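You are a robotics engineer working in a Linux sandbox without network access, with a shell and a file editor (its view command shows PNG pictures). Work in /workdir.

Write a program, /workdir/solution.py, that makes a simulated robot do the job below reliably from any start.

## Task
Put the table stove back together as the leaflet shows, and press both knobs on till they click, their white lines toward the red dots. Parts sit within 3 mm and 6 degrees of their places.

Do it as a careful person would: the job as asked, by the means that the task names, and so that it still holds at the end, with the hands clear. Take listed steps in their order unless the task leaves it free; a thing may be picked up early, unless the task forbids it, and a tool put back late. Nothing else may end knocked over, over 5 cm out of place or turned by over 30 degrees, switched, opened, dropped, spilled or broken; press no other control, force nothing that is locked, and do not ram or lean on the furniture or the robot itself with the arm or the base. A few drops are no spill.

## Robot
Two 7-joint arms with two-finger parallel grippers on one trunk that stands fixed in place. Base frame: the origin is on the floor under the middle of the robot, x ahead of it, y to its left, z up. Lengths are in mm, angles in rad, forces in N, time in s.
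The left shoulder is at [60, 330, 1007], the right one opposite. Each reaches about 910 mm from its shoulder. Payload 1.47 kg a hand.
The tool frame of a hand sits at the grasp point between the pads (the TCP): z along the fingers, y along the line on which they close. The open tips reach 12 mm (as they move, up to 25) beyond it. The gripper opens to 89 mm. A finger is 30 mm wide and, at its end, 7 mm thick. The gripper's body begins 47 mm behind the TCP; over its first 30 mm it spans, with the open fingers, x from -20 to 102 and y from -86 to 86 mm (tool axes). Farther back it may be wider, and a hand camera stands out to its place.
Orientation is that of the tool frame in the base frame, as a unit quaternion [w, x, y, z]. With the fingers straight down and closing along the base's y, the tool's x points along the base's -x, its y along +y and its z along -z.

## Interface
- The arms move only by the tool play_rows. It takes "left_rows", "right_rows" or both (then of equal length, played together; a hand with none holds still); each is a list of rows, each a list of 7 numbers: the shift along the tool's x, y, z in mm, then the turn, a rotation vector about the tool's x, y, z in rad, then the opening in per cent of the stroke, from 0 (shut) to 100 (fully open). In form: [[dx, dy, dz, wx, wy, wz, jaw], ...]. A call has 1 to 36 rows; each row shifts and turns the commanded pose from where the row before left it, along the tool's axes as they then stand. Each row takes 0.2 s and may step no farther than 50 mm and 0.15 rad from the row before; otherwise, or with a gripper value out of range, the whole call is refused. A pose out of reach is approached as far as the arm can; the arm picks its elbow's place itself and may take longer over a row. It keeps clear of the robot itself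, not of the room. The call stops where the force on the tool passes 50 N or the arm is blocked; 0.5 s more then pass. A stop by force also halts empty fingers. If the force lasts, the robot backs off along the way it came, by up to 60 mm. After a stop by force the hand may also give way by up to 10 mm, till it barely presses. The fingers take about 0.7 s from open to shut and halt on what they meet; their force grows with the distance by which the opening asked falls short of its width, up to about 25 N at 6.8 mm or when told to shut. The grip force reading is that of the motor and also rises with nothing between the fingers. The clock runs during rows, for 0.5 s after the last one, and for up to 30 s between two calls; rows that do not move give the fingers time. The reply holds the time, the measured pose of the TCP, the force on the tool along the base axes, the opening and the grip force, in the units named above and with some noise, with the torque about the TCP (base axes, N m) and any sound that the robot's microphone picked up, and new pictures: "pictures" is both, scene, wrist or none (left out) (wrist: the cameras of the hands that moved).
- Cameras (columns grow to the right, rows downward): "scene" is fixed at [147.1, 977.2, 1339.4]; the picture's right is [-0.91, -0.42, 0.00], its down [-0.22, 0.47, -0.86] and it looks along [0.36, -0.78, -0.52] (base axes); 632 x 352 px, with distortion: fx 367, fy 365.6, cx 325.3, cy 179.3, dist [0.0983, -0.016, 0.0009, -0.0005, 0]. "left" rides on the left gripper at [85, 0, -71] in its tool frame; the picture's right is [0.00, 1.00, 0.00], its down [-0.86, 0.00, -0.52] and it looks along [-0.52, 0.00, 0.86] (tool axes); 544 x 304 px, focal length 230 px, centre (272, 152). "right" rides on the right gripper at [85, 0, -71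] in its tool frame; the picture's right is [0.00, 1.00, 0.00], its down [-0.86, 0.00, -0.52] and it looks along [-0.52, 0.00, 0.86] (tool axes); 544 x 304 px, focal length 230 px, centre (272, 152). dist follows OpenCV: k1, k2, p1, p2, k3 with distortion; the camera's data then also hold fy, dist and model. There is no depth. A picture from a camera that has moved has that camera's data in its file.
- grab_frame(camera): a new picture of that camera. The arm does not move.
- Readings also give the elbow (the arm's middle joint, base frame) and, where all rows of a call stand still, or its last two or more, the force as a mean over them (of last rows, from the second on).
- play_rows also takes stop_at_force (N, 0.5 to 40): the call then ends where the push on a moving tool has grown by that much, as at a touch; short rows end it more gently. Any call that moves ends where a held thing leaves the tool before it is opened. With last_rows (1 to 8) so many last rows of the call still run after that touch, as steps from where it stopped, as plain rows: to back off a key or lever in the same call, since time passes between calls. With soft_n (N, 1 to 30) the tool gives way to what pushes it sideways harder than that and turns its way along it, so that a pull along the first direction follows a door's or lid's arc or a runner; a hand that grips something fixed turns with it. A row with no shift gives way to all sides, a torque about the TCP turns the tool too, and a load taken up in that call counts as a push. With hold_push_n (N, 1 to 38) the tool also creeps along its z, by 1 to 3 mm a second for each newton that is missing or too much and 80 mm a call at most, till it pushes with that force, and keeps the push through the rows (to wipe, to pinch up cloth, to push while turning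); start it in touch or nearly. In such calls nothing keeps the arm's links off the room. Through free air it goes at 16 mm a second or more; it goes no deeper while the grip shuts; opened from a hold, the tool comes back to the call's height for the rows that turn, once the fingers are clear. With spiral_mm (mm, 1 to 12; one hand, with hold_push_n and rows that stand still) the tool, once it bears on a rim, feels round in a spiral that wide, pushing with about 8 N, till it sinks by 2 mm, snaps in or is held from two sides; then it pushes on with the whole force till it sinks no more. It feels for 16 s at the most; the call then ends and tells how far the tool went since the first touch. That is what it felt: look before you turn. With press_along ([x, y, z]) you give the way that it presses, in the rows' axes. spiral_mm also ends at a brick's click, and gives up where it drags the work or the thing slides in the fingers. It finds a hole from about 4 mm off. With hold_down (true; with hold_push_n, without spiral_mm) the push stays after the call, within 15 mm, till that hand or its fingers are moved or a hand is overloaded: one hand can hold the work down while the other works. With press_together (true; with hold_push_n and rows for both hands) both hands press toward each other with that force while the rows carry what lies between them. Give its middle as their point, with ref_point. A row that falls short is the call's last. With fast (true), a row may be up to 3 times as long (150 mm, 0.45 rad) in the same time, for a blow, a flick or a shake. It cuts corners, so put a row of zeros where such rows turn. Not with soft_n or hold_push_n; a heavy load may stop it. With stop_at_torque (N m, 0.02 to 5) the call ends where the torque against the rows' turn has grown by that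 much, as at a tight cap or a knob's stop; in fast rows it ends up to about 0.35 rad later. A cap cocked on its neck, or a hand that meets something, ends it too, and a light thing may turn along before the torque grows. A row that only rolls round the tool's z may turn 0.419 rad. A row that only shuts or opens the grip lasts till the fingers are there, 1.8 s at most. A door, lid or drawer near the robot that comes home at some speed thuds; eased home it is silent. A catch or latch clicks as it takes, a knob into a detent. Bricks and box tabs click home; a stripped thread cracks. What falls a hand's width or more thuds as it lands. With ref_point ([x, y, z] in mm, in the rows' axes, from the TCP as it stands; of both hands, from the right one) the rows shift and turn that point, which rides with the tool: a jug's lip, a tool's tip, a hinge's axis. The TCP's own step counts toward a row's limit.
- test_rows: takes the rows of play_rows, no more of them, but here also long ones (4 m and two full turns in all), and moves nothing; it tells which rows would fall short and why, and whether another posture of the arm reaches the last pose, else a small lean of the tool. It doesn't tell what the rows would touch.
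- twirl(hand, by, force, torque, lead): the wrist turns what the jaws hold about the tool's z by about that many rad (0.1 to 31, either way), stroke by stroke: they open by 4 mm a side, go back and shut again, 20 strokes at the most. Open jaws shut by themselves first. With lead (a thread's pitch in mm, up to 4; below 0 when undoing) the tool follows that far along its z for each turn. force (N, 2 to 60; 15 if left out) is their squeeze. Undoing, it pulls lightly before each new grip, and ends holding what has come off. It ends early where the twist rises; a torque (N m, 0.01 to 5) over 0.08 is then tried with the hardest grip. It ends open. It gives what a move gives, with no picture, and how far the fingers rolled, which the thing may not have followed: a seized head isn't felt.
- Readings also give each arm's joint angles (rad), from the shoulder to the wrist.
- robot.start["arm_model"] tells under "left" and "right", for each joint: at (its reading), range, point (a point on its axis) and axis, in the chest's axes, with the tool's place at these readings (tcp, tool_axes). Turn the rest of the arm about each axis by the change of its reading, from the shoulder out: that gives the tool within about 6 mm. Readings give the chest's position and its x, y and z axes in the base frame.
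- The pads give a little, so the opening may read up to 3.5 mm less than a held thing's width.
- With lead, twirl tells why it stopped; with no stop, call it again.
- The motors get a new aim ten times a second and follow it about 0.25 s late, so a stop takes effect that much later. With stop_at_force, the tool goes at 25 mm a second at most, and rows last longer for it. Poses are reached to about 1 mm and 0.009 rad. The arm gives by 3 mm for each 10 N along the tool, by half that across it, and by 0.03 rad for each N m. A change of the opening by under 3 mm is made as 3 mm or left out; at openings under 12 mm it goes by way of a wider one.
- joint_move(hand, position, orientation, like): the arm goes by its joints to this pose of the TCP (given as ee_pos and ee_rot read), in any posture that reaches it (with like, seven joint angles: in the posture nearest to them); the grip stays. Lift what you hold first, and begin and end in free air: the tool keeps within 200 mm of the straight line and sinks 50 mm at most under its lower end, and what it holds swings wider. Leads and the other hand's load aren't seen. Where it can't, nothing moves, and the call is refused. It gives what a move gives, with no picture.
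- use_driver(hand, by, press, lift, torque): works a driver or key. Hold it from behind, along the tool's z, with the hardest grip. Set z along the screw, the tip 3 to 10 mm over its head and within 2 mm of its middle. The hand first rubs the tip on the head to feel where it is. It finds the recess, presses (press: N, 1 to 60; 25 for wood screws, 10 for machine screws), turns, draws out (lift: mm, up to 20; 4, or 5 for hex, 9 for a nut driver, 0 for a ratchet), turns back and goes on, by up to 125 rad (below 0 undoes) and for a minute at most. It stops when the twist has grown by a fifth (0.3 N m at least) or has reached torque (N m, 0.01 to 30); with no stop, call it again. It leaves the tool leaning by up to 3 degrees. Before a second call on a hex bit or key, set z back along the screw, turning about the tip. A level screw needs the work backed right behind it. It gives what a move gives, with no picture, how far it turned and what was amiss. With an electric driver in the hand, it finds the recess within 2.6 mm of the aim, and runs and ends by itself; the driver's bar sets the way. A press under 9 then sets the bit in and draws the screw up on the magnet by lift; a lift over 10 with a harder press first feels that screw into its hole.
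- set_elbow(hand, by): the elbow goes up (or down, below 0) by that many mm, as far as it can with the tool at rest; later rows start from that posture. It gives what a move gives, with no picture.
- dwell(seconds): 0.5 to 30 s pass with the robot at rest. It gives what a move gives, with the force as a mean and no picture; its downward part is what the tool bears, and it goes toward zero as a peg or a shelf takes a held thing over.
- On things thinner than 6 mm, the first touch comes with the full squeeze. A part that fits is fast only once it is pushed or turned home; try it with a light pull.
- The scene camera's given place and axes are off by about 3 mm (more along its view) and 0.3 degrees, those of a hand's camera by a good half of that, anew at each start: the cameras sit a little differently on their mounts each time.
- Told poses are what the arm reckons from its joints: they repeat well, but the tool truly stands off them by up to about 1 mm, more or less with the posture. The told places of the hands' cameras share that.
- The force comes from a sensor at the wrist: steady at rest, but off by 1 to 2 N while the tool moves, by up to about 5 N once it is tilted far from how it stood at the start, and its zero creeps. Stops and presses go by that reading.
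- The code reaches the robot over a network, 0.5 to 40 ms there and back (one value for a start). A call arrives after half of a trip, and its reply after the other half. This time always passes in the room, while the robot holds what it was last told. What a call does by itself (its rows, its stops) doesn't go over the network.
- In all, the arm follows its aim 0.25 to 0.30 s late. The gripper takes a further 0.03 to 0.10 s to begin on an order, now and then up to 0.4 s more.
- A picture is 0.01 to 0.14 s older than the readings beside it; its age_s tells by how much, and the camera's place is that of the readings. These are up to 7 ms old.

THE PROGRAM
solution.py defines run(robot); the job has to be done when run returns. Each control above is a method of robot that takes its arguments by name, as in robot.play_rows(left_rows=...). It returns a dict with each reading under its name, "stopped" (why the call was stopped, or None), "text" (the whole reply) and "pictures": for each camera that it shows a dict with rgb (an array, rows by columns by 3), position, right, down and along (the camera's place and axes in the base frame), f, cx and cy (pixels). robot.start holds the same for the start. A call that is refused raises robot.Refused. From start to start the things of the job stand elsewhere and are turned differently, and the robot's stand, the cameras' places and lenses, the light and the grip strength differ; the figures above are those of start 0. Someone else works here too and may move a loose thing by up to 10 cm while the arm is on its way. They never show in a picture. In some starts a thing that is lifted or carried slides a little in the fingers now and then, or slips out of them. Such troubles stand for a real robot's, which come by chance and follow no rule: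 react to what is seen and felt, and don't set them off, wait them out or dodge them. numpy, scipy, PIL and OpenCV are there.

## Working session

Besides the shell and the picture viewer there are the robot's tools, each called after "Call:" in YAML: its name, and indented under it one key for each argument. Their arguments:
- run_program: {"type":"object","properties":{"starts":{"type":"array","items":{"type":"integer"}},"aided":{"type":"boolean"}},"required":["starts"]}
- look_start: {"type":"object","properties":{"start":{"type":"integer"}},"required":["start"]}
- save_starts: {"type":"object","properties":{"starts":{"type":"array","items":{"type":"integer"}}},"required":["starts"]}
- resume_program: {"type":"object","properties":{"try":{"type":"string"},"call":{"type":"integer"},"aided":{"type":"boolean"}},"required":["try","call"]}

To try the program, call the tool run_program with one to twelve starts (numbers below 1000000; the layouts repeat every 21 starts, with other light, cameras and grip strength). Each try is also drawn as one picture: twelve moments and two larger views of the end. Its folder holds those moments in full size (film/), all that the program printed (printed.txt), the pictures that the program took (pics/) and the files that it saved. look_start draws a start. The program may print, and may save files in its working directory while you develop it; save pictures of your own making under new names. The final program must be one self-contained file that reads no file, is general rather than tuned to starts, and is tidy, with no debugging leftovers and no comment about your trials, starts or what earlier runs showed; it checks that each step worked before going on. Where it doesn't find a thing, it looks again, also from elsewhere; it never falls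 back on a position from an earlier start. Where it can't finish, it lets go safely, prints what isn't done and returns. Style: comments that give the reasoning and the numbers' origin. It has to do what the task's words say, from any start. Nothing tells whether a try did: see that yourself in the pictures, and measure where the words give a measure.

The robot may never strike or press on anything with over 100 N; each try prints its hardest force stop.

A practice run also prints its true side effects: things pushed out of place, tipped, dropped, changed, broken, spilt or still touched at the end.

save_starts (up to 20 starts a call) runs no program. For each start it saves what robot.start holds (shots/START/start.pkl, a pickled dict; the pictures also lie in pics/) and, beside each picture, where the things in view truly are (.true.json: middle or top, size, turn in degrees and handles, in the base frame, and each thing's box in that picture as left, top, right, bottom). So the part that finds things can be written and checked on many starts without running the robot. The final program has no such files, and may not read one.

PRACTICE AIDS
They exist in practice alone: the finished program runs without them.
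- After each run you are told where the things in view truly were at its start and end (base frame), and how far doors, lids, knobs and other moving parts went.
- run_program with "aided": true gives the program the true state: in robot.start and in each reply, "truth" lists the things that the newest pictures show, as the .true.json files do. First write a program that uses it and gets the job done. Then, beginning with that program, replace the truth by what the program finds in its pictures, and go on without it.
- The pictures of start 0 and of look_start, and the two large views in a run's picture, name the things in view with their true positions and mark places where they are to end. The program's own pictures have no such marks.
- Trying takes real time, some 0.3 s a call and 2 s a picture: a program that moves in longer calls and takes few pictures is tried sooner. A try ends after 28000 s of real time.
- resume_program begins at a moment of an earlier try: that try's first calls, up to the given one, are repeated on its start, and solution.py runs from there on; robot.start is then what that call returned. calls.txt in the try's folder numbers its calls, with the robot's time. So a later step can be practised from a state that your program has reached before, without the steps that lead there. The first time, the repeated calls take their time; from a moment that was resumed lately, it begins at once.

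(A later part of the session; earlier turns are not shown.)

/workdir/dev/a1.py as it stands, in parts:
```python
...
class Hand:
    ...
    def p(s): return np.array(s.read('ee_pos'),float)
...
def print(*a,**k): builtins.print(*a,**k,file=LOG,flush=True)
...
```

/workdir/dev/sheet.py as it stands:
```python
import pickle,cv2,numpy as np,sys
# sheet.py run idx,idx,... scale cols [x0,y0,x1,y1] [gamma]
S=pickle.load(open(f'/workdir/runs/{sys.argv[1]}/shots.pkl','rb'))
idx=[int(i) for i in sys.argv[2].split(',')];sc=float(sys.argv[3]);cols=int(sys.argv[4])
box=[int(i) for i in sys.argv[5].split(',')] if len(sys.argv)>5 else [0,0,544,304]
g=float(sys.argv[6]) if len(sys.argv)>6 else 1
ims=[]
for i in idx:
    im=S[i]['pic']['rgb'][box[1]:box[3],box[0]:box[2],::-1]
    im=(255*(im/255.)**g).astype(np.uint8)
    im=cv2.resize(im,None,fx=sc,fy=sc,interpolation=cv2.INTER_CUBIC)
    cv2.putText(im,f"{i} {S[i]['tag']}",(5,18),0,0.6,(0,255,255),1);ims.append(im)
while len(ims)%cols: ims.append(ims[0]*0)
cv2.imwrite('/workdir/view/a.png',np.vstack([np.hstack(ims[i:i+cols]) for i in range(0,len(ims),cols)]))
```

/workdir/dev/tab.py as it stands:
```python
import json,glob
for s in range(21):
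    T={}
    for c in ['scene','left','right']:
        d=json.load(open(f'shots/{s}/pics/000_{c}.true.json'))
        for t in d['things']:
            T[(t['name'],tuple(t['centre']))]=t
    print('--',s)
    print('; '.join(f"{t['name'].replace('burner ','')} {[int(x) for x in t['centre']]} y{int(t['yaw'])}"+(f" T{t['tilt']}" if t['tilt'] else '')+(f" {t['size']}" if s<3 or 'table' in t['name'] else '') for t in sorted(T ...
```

```bash
cd /workdir && python dev/tab.py; python - <<'E'
import pickle
S=pickle.load(open('runs/011_start1/shots.pkl','rb'))
print([(i,s['tag'],s['hand'][0]) for i,s in enumerate(S)])
print(S[0]['pic'].keys())
print(S[5]['truth'][:3])
E
```

```text
-- 0
drip dish [547, 513, 746] y-134 [128.0, 128.0, 13.0]; drip dish [535, -450, 746] y-34 [128.0, 128.0, 13.0]; large cap [457, -118, 748] y-112 [44.0, 44.0, 16.0]; large cup [463, 150, 752] y-73 [56.0, 56.0, 24.0]; large ring [458, 48, 748] y-122 [58.0, 58.0, 16.0]; pan support [759, 481, 769] y-78 [156.0, 156.0, 58.0]; pan support [745, -411, 769] y17 [156.0, 156.0, 58.0]; small cap [429, 238, 748] y-72 [32.0, 32.0, 16.0]; small cup [444, -41, 752] y-112 [44.0, 44.0, 24.0]; small ring [449, -187, 748] y-86 [46.0, 46.0, 16.0]; stove knob [619, 344, 752] y118 [36.0, 36.0, 24.0]; stove knob [465, -285, 752] y-77 [36.0, 36.0, 24.0]; table stove [652, 0, 783] y-90 [470.0, 267.0, 86.0]
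-- 1
drip dish [532, 384, 746] y39 [128.0, 128.0, 13.0]; drip dish [524, -468, 746] y-96 [128.0, 128.0, 13.0]; large cap [513, -155, 748] y156 [44.0, 44.0, 16.0]; large cup [500, 146, 752] y-82 [56.0, 56.0, 24.0]; large ring [493, 45, 748] y-89 [58.0, 58.0, 16.0]; pan support [740, 417, 769] y158 [156.0, 156.0, 58.0]; pan support [781, -483, 769] y-138 [156.0, 156.0, 58.0]; small cap [500, -21, 748] y-68 [32.0, 32.0, 16.0]; small cup [521, -83, 752] y-90 [44.0, 44.0, 24.0]; small ring [514, -244, 748] y-98 [46.0, 46.0, 16.0]; stove knob [609, 226, 752] y111 [36.0, 36.0, 24.0]; stove knob [477, -321, 752] y79 [36.0, 36.0, 24.0]; table stove [701, -50, 783] y-90 [470.0, 267.0, 86.0]
-- 2
drip dish [477, 312, 746] y-98 [128.0, 128.0, 13.0]; drip dish [540, -529, 746] y171 [128.0, 128.0, 13.0]; large cap [448, -283, 748] y-152 [44.0, 44.0, 16.0]; large cup [471, 87, 752] y-88 [56.0, 56.0, 24.0]; large ring [447, -1, 748] y-176 [58.0, 58.0, 16.0]; pan support [684, 351, 769] y51 [156.0, 156.0, 58.0]; pan support [773, -486, 769] y-143 [156.0, 156.0, 58.0]; small cap [705, 187, 748] y-171 [32.0, 32.0, 16.0]; small cup [472, -202, 752] y-12 [44.0, 44.0, 24.0]; small ring [434, -77, 748] y-98 [46.0, 46.0, 16.0]; stove knob [573, 204, 752] y-82 [36.0, 36.0, 24.0]; stove knob [501, -390, 752] y-73 [36.0, 36.0, 24.0]; table stove [652, -100, 783] y-90 [470.0, 267.0, 86.0]
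-- 3
drip dish [546, 436, 746] y-138; drip dish [552, -416, 746] y-81; large cap [524, -153, 748] y-79; large cup [595, 244, 752] y90; large ring [498, 61, 748] y-94; pan support [770, 329, 769] y-126; pan support [839, -406, 769] y-11; small cap [464, -167, 748] y177; small cup [527, -75, 752] y-82; small ring [480, -236, 748] y-99; stove knob [497, 246, 752] y-49; stove knob [526, -298, 752] y-179; table stove [701, -50, 783] y-90 [470.0, 267.0, 86.0]
-- 4
drip dish [591, 287, 746] y42; drip dish [585, -544, 746] y-83; large cap [507, -300, 748] y13; large cup [485, 104, 752] y115; large ring [514, -50, 748] y-88; pan support [805, 255, 769] y-149; pan support [809, -533, 769] y-56; small cap [531, -128, 748] y-93; small cup [510, -186, 752] y-82; small ring [493, -385, 748] y115; stove knob [568, 128, 752] y-85; stove knob [664, -428, 752] y79; table stove [701, -150, 783] y-90 [470.0, 267.0, 86.0]
-- 5
drip dish [496, 361, 746] y-90; drip dish [509, -535, 746] y-8; large cap [472, -213, 748] y22; large cup [463, 141, 752] y-100; large ring [464, 50, 748] y-100; pan support [751, 327, 769] y16; pan support [704, -460, 769] y69; small cap [423, -40, 748] y80; small cup [459, -104, 752] y-82; small ring [529, -332, 748] y-71; stove knob [446, 252, 752] y106; stove knob [452, -287, 752] y-180; table stove [651, -50, 783] y-90 [470.0, 267.0, 86.0]
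-- 6
drip dish [464, 349, 746] y-9; drip dish [461, -520, 746] y44; large cap [439, -242, 748] y-160; large cup [458, 118, 752] y-86; large ring [437, -19, 748] y-179; pan support [680, 250, 769] y-78; pan support [895, -395, 769] y9; small cap [440, -92, 748] y161; small cup [457, -153, 752] y-88; small ring [432, -321, 748] y-104; stove knob [515, 186, 752] y166; stove knob [646, -372, 752] y-176; table stove [651, -100, 783] y-90 [470.0, 267.0, 86.0]
-- 7
drip dish [508, 383, 746] y-16; drip dish [616, -369, 746] y-170; large cap [517, -116, 748] y-87; large cup [512, 169, 752] y1; large ring [506, 92, 748] y-87; pan support [734, 396, 769] y158; pan support [820, -369, 769] y-119; small cap [482, 12, 748] y-97; small cup [488, -50, 752] y108; small ring [521, -207, 748] y-88; stove knob [485, 246, 752] y133; stove knob [492, -294, 752] y2; table stove [701, 0, 783] y-90 [470.0, 267.0, 86.0]
-- 8
drip dish [567, 354, 746] y-2; drip dish [489, -489, 746] y-12; large cap [470, -161, 748] y33; large cup [443, 132, 752] y-82; large ring [464, 48, 748] y-168; pan support [829, 348, 769] y-90; pan support [686, -491, 769] y74; small cap [432, -28, 748] y-22; small cup [451, -94, 752] y-92; small ring [478, -247, 748] y-92; stove knob [459, 284, 752] y-58; stove knob [433, -356, 752] y108; table stove [651, -50, 783] y-90 [470.0, 267.0, 86.0]
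-- 9
drip dish [460, 424, 746] y-82; drip dish [507, -531, 746] y-10; large cap [444, -217, 748] y-107; large cup [594, 399, 752] y143; large ring [441, 84, 748] y-78; pan support [808, 295, 769] y-91; pan support [748, -469, 769] y-40; small cap [435, 9, 748] y-90; small cup [416, -94, 752] y-94; small ring [561, -354, 748] y89; stove knob [499, 285, 752] y-136; stove knob [466, -307, 752] y-77; table stove [651, -50, 783] y-90 [470.0, 267.0, 86.0]
-- 10
drip dish [540, 313, 746] y-51; drip dish [510, -642, 746] y-69; large cap [456, -291, 748] y-87; large cup [465, 91, 752] y-92; large ring [467, -47, 748] y-87; pan support [771, 286, 769] y68; pan support [720, -586, 769] y-7; small cap [444, -119, 748] y114; small cup [440, -199, 752] y24; small ring [445, -370, 748] y-99; stove knob [681, 126, 752] y168; stove knob [544, -444, 752] y-82; table stove [651, -150, 783] y-90 [470.0, 267.0, 86.0]
-- 11
drip dish [565, 316, 746] y107; drip dish [476, -540, 746] y-93; large cap [455, -393, 748] y-141; large cup [457, 135, 752] y-90; large ring [453, 52, 748] y-103; pan support [839, 379, 769] y124; pan support [651, -468, 769] y95; small cap [481, -34, 748] y1; small cup [465, -98, 752] y-41; small ring [422, -264, 748] y148; stove knob [421, 266, 752] y-150; stove knob [577, -324, 752] y23; table stove [651, -50, 783] y-90 [470.0, 267.0, 86.0]
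-- 12
drip dish [588, 303, 746] y-56; drip dish [513, -587, 746] y39; large cap [490, -232, 748] y-90; large cup [503, 62, 752] y-86; large ring [510, -25, 748] y163; pan support [811, 260, 769] y-82; pan support [733, -584, 769] y49; small cap [618, -430, 748] y-126; small cup [512, -141, 752] y108; small ring [495, -302, 748] y-94; stove knob [486, 139, 752] y-168; stove knob [520, -373, 752] y-84; table stove [701, -100, 783] y-90 [470.0, 267.0, 86.0]
-- 13
drip dish [487, 465, 746] y51; drip dish [487, -485, 746] y165; large cap [458, -178, 748] y-76; large cup [443, 139, 752] y120; large ring [458, 45, 748] y-97; pan support [707, 363, 769] y-58; pan support [680, -439, 769] y-166; small cap [473, -23, 748] y177; small cup [462, -105, 752] y170; small ring [471, -336, 748] y-105; stove knob [460, 263, 752] y-129; stove knob [436, -267, 752] y-77; table stove [651, -50, 783] y-90 [470.0, 267.0, 86.0]
-- 14
drip dish [576, 460, 746] y152; drip dish [534, -407, 746] y-82; large cap [523, -111, 748] y-104; large cup [468, 154, 752] y-92; large ring [511, 65, 748] y-74; pan support [829, 381, 769] y51; pan support [724, -441, 769] y-9; small cap [532, 165, 748] y163; small cup [488, -12, 752] y-100; small ring [520, -186, 748] y-81; stove knob [529, 238, 752] y155; stove knob [498, -294, 752] y73; table stove [701, 0, 783] y-90 [470.0, 267.0, 86.0]
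-- 15
drip dish [526, 496, 746] y-145; drip dish [477, -351, 746] y92; large cap [451, -75, 748] y-70; large cup [472, 240, 752] y-91; large ring [453, 156, 748] y-83; pan support [770, 481, 769] y-94; pan support [716, -378, 769] y14; small cap [445, 333, 748] y65; small cup [427, 0, 752] y-95; small ring [431, -153, 748] y-90; stove knob [580, 346, 752] y50; stove knob [436, -221, 752] y-59; table stove [652, 50, 783] y-90 [470.0, 267.0, 86.0]
-- 16
drip dish [557, 435, 746] y-155; drip dish [548, -362, 746] y-85; large cap [527, -82, 748] y-79; large cup [518, 247, 752] y-99; large ring [491, 152, 748] y-96; pan support [833, 509, 769] y-135; pan support [744, -410, 769] y-78; small cap [485, 84, 748] y8; small cup [501, 17, 752] y-98; small ring [485, -186, 748] y-58; stove knob [691, 352, 752] y-135; stove knob [584, -233, 752] y-63; table stove [702, 50, 783] y-90 [470.0, 267.0, 86.0]
-- 17
drip dish [530, 374, 746] y-158; drip dish [572, -455, 746] y-111; large cap [439, -347, 748] y0; large cup [432, 177, 752] y-85; large ring [467, 102, 748] y179; pan support [781, 419, 769] y-148; pan support [829, -345, 769] y0; small cap [422, 32, 748] y-4; small cup [472, -39, 752] y3; small ring [437, -123, 748] y-91; stove knob [426, 248, 752] y177; stove knob [531, -301, 752] y-96; table stove [651, 0, 783] y-90 [470.0, 267.0, 86.0]
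-- 18
drip dish [550, 385, 746] y36; drip dish [589, -541, 746] y-89; large cap [527, -203, 748] y172; large cup [502, 156, 752] y168; large ring [499, 67, 748] y178; pan support [779, 379, 769] y7; pan support [777, -398, 769] y-180; small cap [499, -1, 748] y48; small cup [516, -96, 752] y130; small ring [477, -293, 748] y-176; stove knob [594, 245, 752] y-54; stove knob [551, -416, 752] y53; table stove [701, -50, 783] y-90 [470.0, 267.0, 86.0]
-- 19
drip dish [541, 289, 746] y-2; drip dish [541, -562, 746] y47; large cap [495, -266, 748] y-100; large cup [488, 34, 752] y-82; large ring [512, -69, 748] y-94; pan support [781, 267, 769] y-157; pan support [803, -465, 769] y92; small cap [469, 152, 748] y96; small cup [514, -146, 752] y-92; small ring [601, -395, 748] y-73; stove knob [579, 174, 752] y113; stove knob [489, -352, 752] y56; table stove [702, -100, 783] y-90 [470.0, 267.0, 86.0]
-- 20
drip dish [541, 360, 746] y152; drip dish [568, -384, 746] y-88; large cap [455, -86, 748] y-96; large cup [446, 196, 752] y-92; large ring [468, 106, 748] y-87; pan support [803, 401, 769] y-20; pan support [790, -353, 769] y164; small cap [415, -7, 748] y-116; small cup [475, 6, 752] y90; small ring [437, -190, 748] y7; stove knob [414, 281, 752] y-122; stove knob [432, -296, 752] y-75; table stove [651, 0, 783] y-90 [470.0, 267.0, 86.0]
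[(0, 'first', 'l'), (1, 'cal', 'l'), (2, 'cal', 'l'), (3, 'cal', 'l'), (4, 'cal', 'l'), (5, 'survey', 'l'), (6, 'survey', 'l'), (7, 'survey', 'l'), (8, 'survey', 'l'), (9, 'first', 'r'), (10, 'cal', 'r'), (11, 'cal', 'r'), (12, 'cal', 'r'), (13, 'cal', 'r'), (14, 'survey', 'r'), (15, 'survey', 'r'), (16, 'survey', 'r'), (17, 'survey', 'r'), (18, 'pre drip dish', 'l'), (19, 'down drip dish', 'l'), (20, 'peek drip dish', 'l'), (21, 'over drip dish', 'l'), (22, 'after drip dish', 'l'), (23, 'pre drip dish', 'r'), (24, 'pre drip dish', 'r'), (25, 'down drip dish', 'r'), (26, 'peek drip dish', 'r'), (27, 'over drip dish', 'r'), (28, 'after drip dish', 'r'), (29, 'pre large burner cup', 'l'), (30, 'down large burner cup', 'l'), (31, 'peek large burner cup', 'l'), (32, 'over large burner cup', 'l'), (33, 'after large burner cup', 'l'), (34, 'pre small burner cup', 'r'), (35, 'down small burner cup', 'r'), (36, 'peek small burner cup', 'r'), (37, 'over small burner cup', 'r'), (38, 'after small burner cup', 'r'), (39, 'pre large burner ring', 'l'), (40, 'down large burner ring', 'l'), (41, 'peek large burner ring', 'l'), (42, 'over large burner ring', 'l'), (43, 'after large burner ring', 'l'), (44, 'pre small burner ring', 'r'), (45, 'down small burner ring', 'r'), (46, 'peek small burner ring', 'r'), (47, 'over small burner ring', 'r'), (48, 'after small burner ring', 'r'), (49, 'pre large burner cap', 'l'), (50, 'down large burner cap', 'l'), (51, 'peek large burner cap', 'l'), (52, 'over large burner cap', 'l'), (53, 'after large burner cap', 'l'), (54, 'pre small burner cap', 'r'), (55, 'down small burner cap', 'r'), (56, 'peek small burner cap', 'r'), (57, 'over small burner cap', 'r'), (58, 'after small burner cap', 'r'), (59, 'pre pan support', 'l'), (60, 'down pan support',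 'l'), (61, 'peek pan support', 'l'), (62, 'over pan support', 'l'), (63, 'after pan support', 'l'), (64, 'pre pan support', 'r'), (65, 'down pan support', 'r'), (66, 'peek pan support', 'r'), (67, 'over pan support', 'r'), (68, 'after pan support', 'r'), (69, 'pre stove knob', 'l'), (70, 'down stove knob', 'l'), (71, 'pre stove knob', 'l'), (72, 'down stove knob', 'l'), (73, 'pre stove knob', 'l'), (74, 'down stove knob', 'l'), (75, 'pre stove knob', 'l'), (76, 'down stove knob', 'l'), (77, 'pre stove knob', 'r'), (78, 'down stove knob', 'r'), (79, 'peek stove knob', 'r'), (80, 'over stove knob', 'r'), (81, 'after stove knob', 'r')]
dict_keys(['position', 'right', 'down', 'along', 'f', 'cx', 'cy', 'age_s', 'rgb'])
[{'name': 'drip dish', 'centre': [532.0, 384.0, 746.0], 'size': [128.0, 128.0, 13.0], 'yaw': 39.0, 'tilt': 0, 'foot_top_z': [740.0, 753.0]}, {'name': 'large burner cup', 'centre': [500.0, 146.0, 752.0], 'size': [56.0, 56.0, 24.0], 'yaw': -82.0, 'tilt': 0, 'foot_top_z': [740.0, 764.0]}, {'name': 'large burner ring', 'centre': [493.0, 45.0, 748.0], 'size': [58.0, 58.0, 16.0], 'yaw': -89.0, 'tilt': 0, 'foot_top_z': [740.0, 756.0]}]
```

View /workdir/start0/pics/000_scene.png

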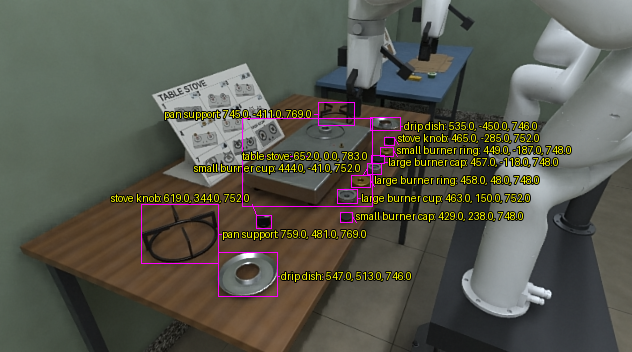

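```bash
cd /workdir && python dev/sheet.py 011_start1 0,5,6,7,8,9,14,15,16 1 3 && cp view/a.png view/b.png && python dev/sheet.py 011_start4 0,5,6,7,8,9,14,15,16 1 3
```

```text
(no output)
```

View /workdir/view/b.png

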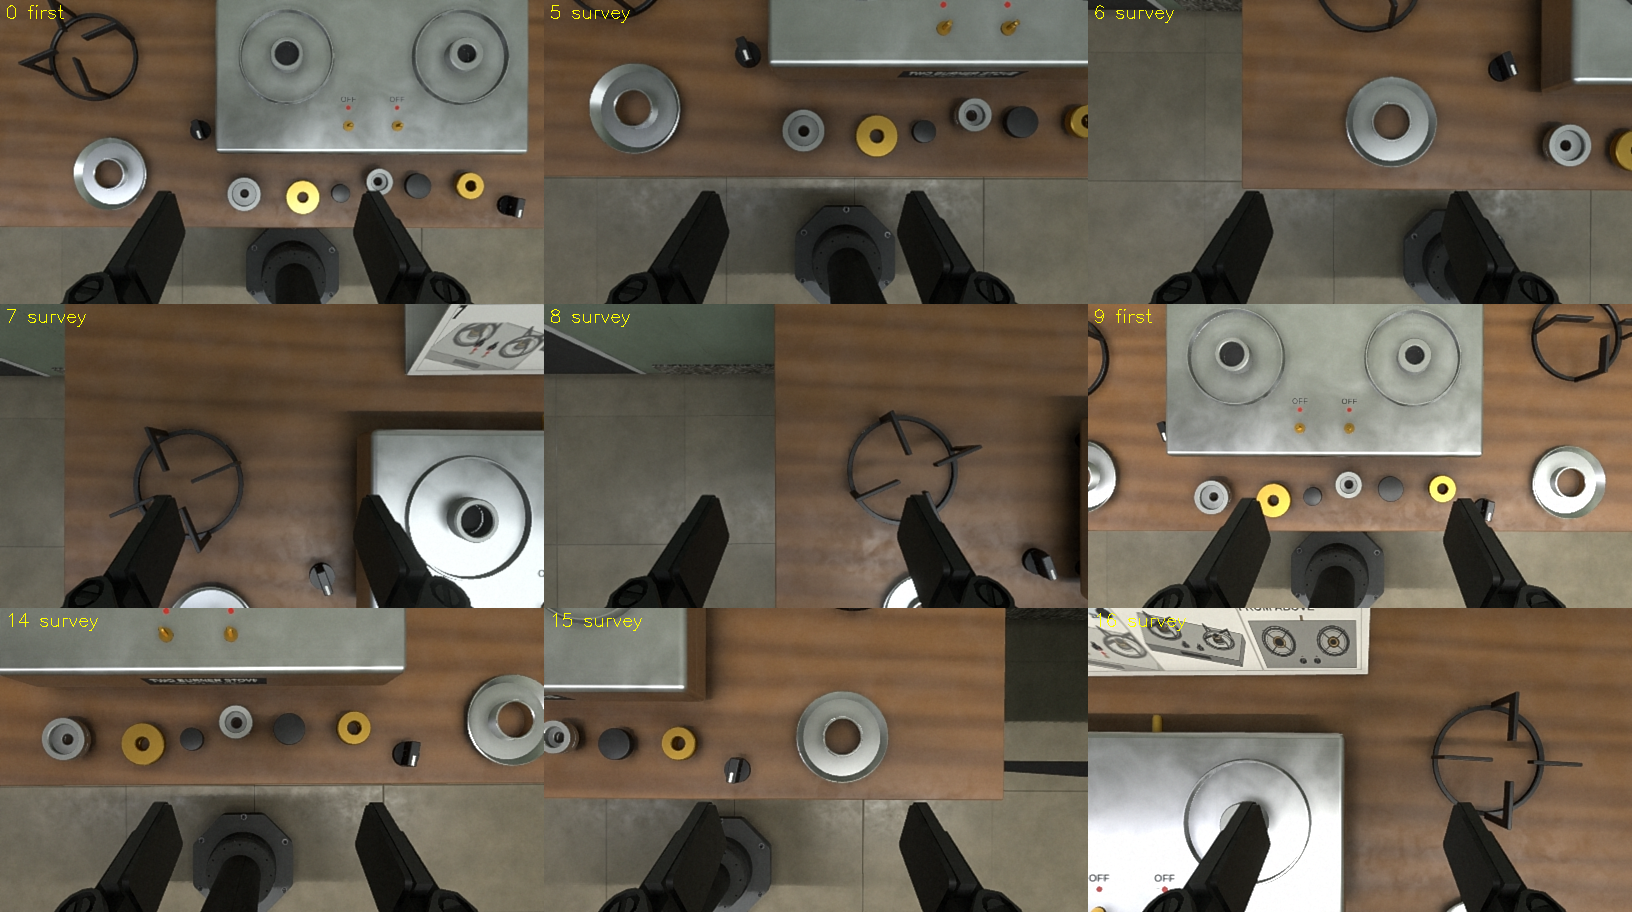

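View /workdir/view/a.png

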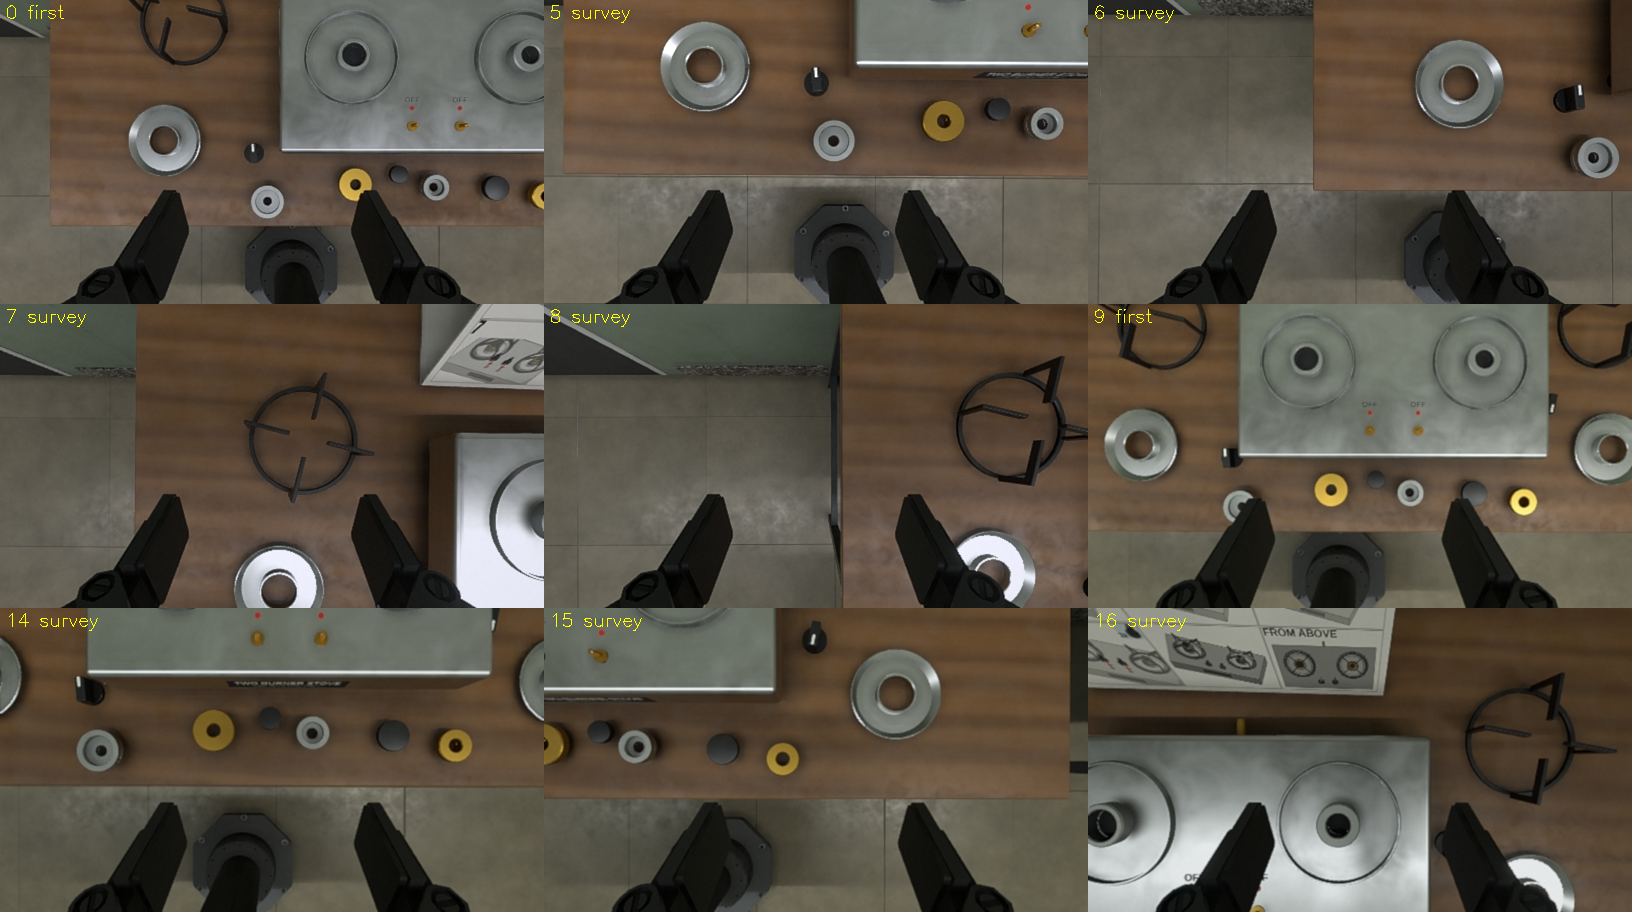

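```bash
cd /workdir && python dev/sheet.py 011_start1 18,20,22,29,31,33,39,41,43,49,51,53 1 3 && cp view/a.png view/b.png && python dev/sheet.py 011_start1 59,61,63,69,70,77,78,79,80,81,19,21 1 3
```

```text
(no output)
```

View /workdir/view/b.png

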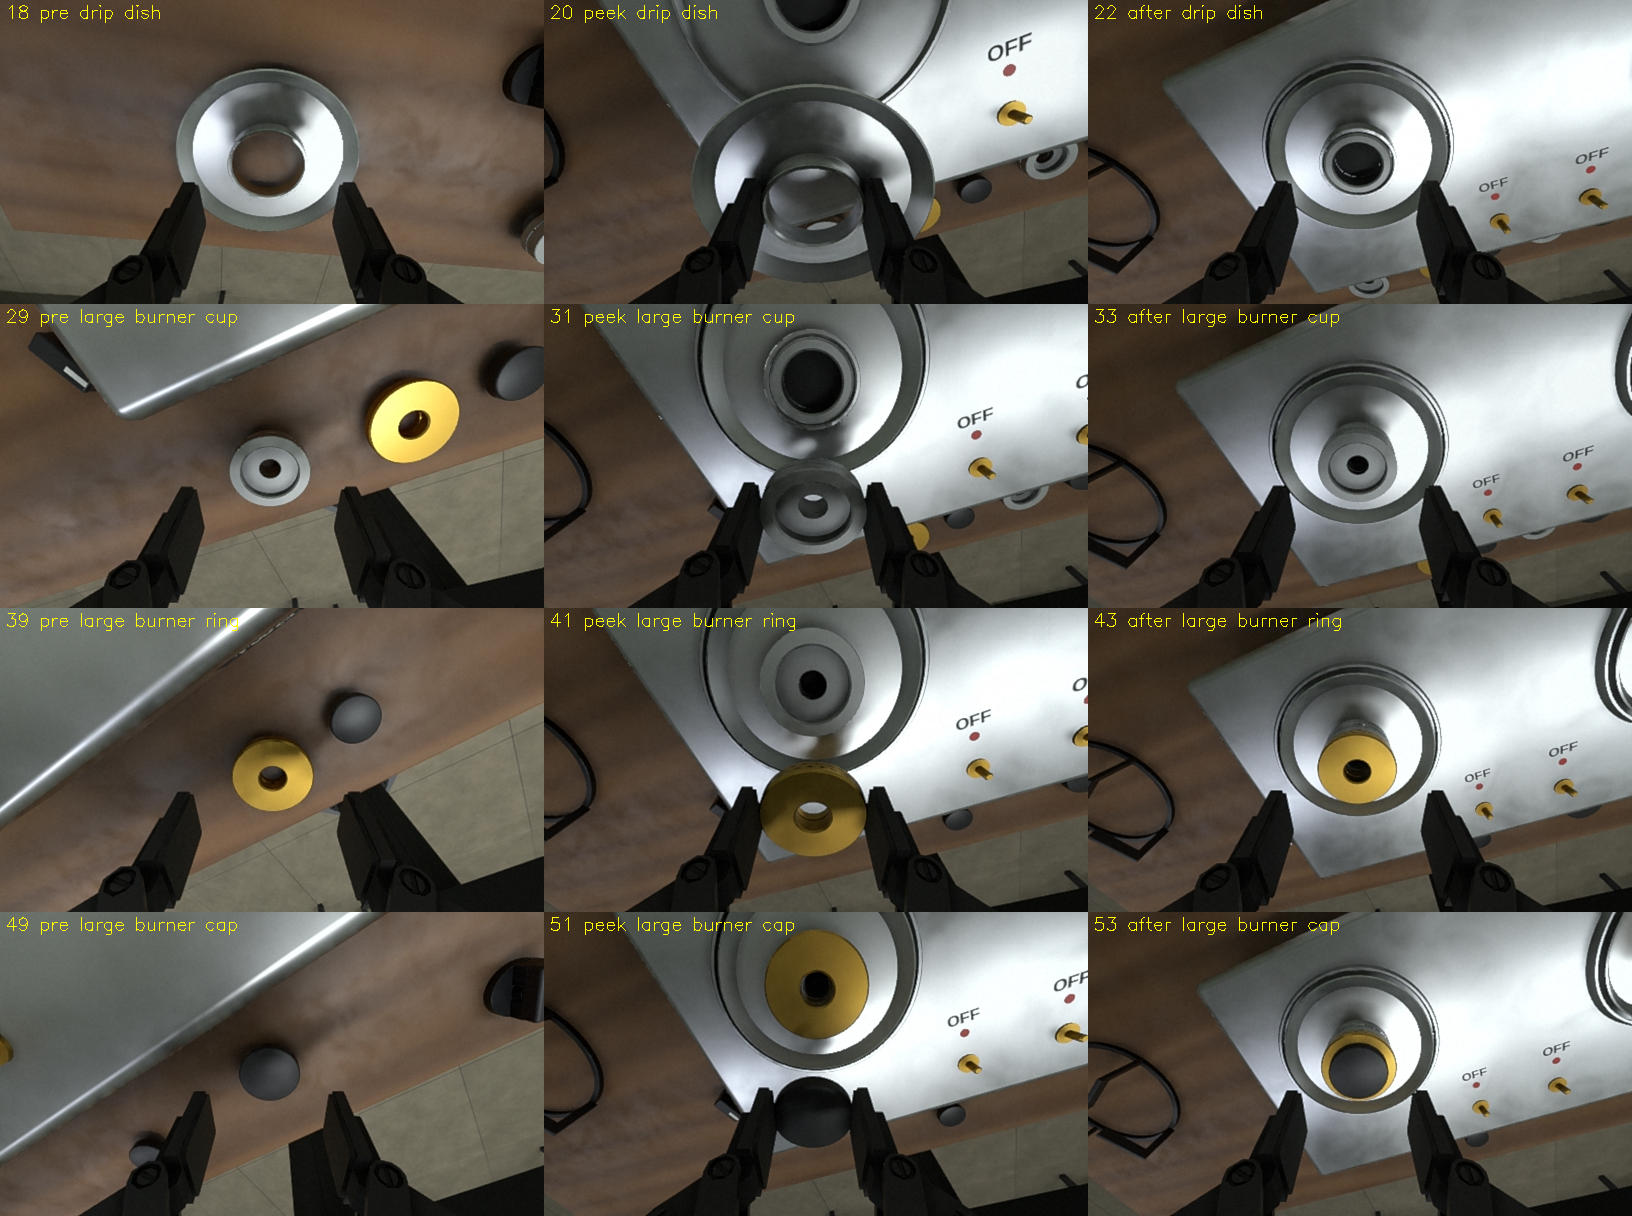

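View /workdir/view/a.png

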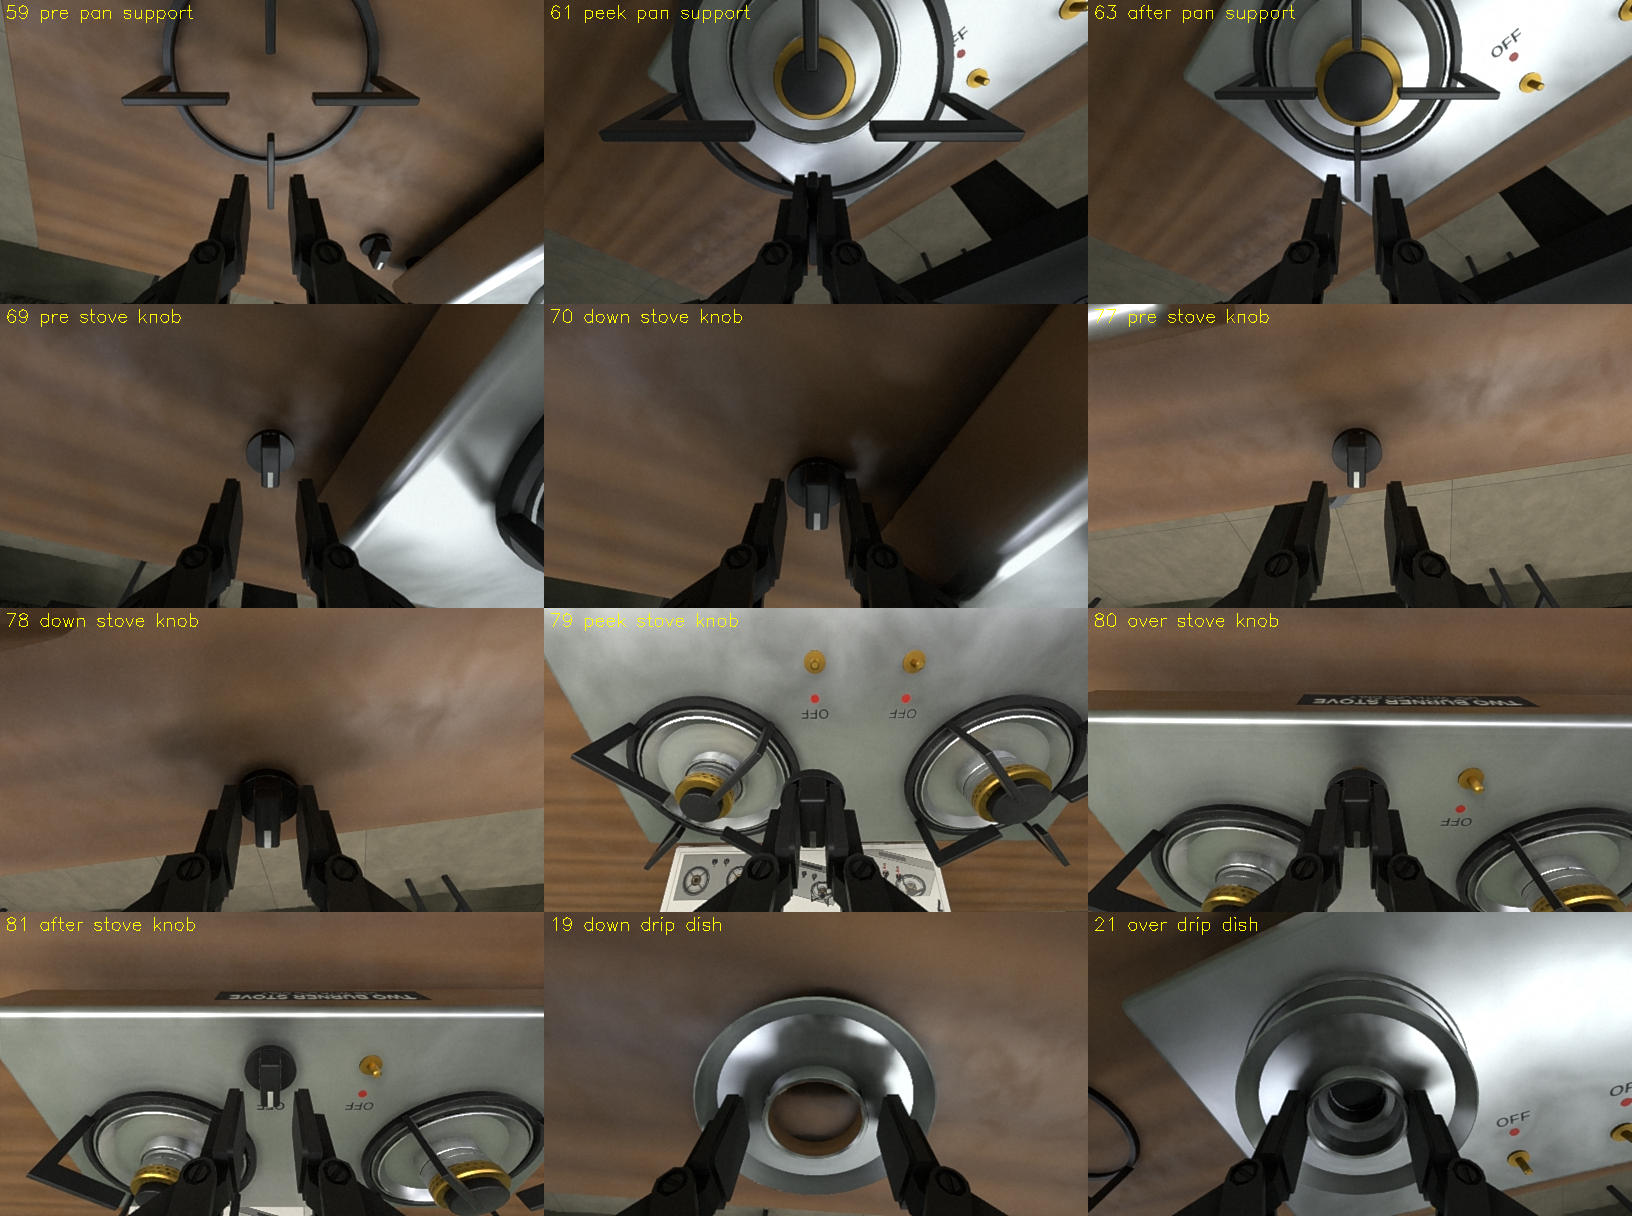

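```bash
cd /workdir && cat > dev/f1.py <<'E'
import pickle,cv2,numpy as np
def tip(w): return 25.5-53.8+np.sqrt(53.8**2-((w-19)/2)**2)
ims=[]
for run,hand in (('011_start1','left'),('011_start4','right')):
    S=[s for s in pickle.load(open(f'runs/{run}/shots.pkl','rb')) if s['hand']==hand and s['width']>87]
    im=np.max([s['pic']['rgb'] for s in S],0); im=(255*(np.mean([s['pic']['rgb'] for s in S],0)/255.)**0.5).astype(np.uint8)
    s=S[0];p=s['pic'];A=np.array([p['right'],p['down'],p['along']]).T; w=s['width'];print([x['width'] for x in S],p['cx'],p['cy'],p['f'], s['R'].T@(p['position']-s['p']), s['R'].T@A)
    k=5;x0,y0=90,175
    big=cv2.resize(im[y0:304,x0:450,::-1],None,fx=k,fy=k,interpolation=cv2.INTER_CUBIC)
    for sg in(1,-1):
        t=tip(w)
        P=np.array([[15,w/2+7,t-9],[15,w/2+7,t],[15,w/2,t],[-15,w/2,t],[-15,w/2,t-40]])*[1,sg,1]
        c=(s['p']+P@s['R'].T-p['position'])@A; uv=c[:,:2]/c[:,2:]*p['f']+[p['cx'],p['cy']]
        cv2.polylines(big,[np.round(((uv-[x0,y0]+0.5)*k-0.5)).astype(np.int32)],False,(0,255,255),1)
    ims.append(big)
cv2.imwrite('view/a.png',np.vstack(ims))
E
python dev/f1.py
```

```text
[88.8, 88.8, 88.8, 88.8, 88.8, 88.8, 88.8, 88.8, 88.8] 272.0 152.0 229.5 [ 85.2697699    0.54371692 -70.87037966] [[-6.98790476e-04 -8.56743139e-01 -5.15751506e-01]
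 [ 1.00000461e+00 -2.60643052e-04 -9.04471198e-04]
 [ 6.42492988e-04 -5.15756120e-01  8.56745742e-01]]
[88.8, 88.8, 88.8, 88.8, 88.8, 88.8, 88.8, 88.8, 88.8] 272.0 152.0 229.5 [ 83.96510211  -1.57573717 -69.67329962] [[ 8.69552910e-05 -8.56327083e-01 -5.16442031e-01]
 [ 1.00000102e+00 -1.02765014e-03  1.86589613e-03]
 [-2.12430844e-03 -5.16437887e-01  8.56326058e-01]]
```

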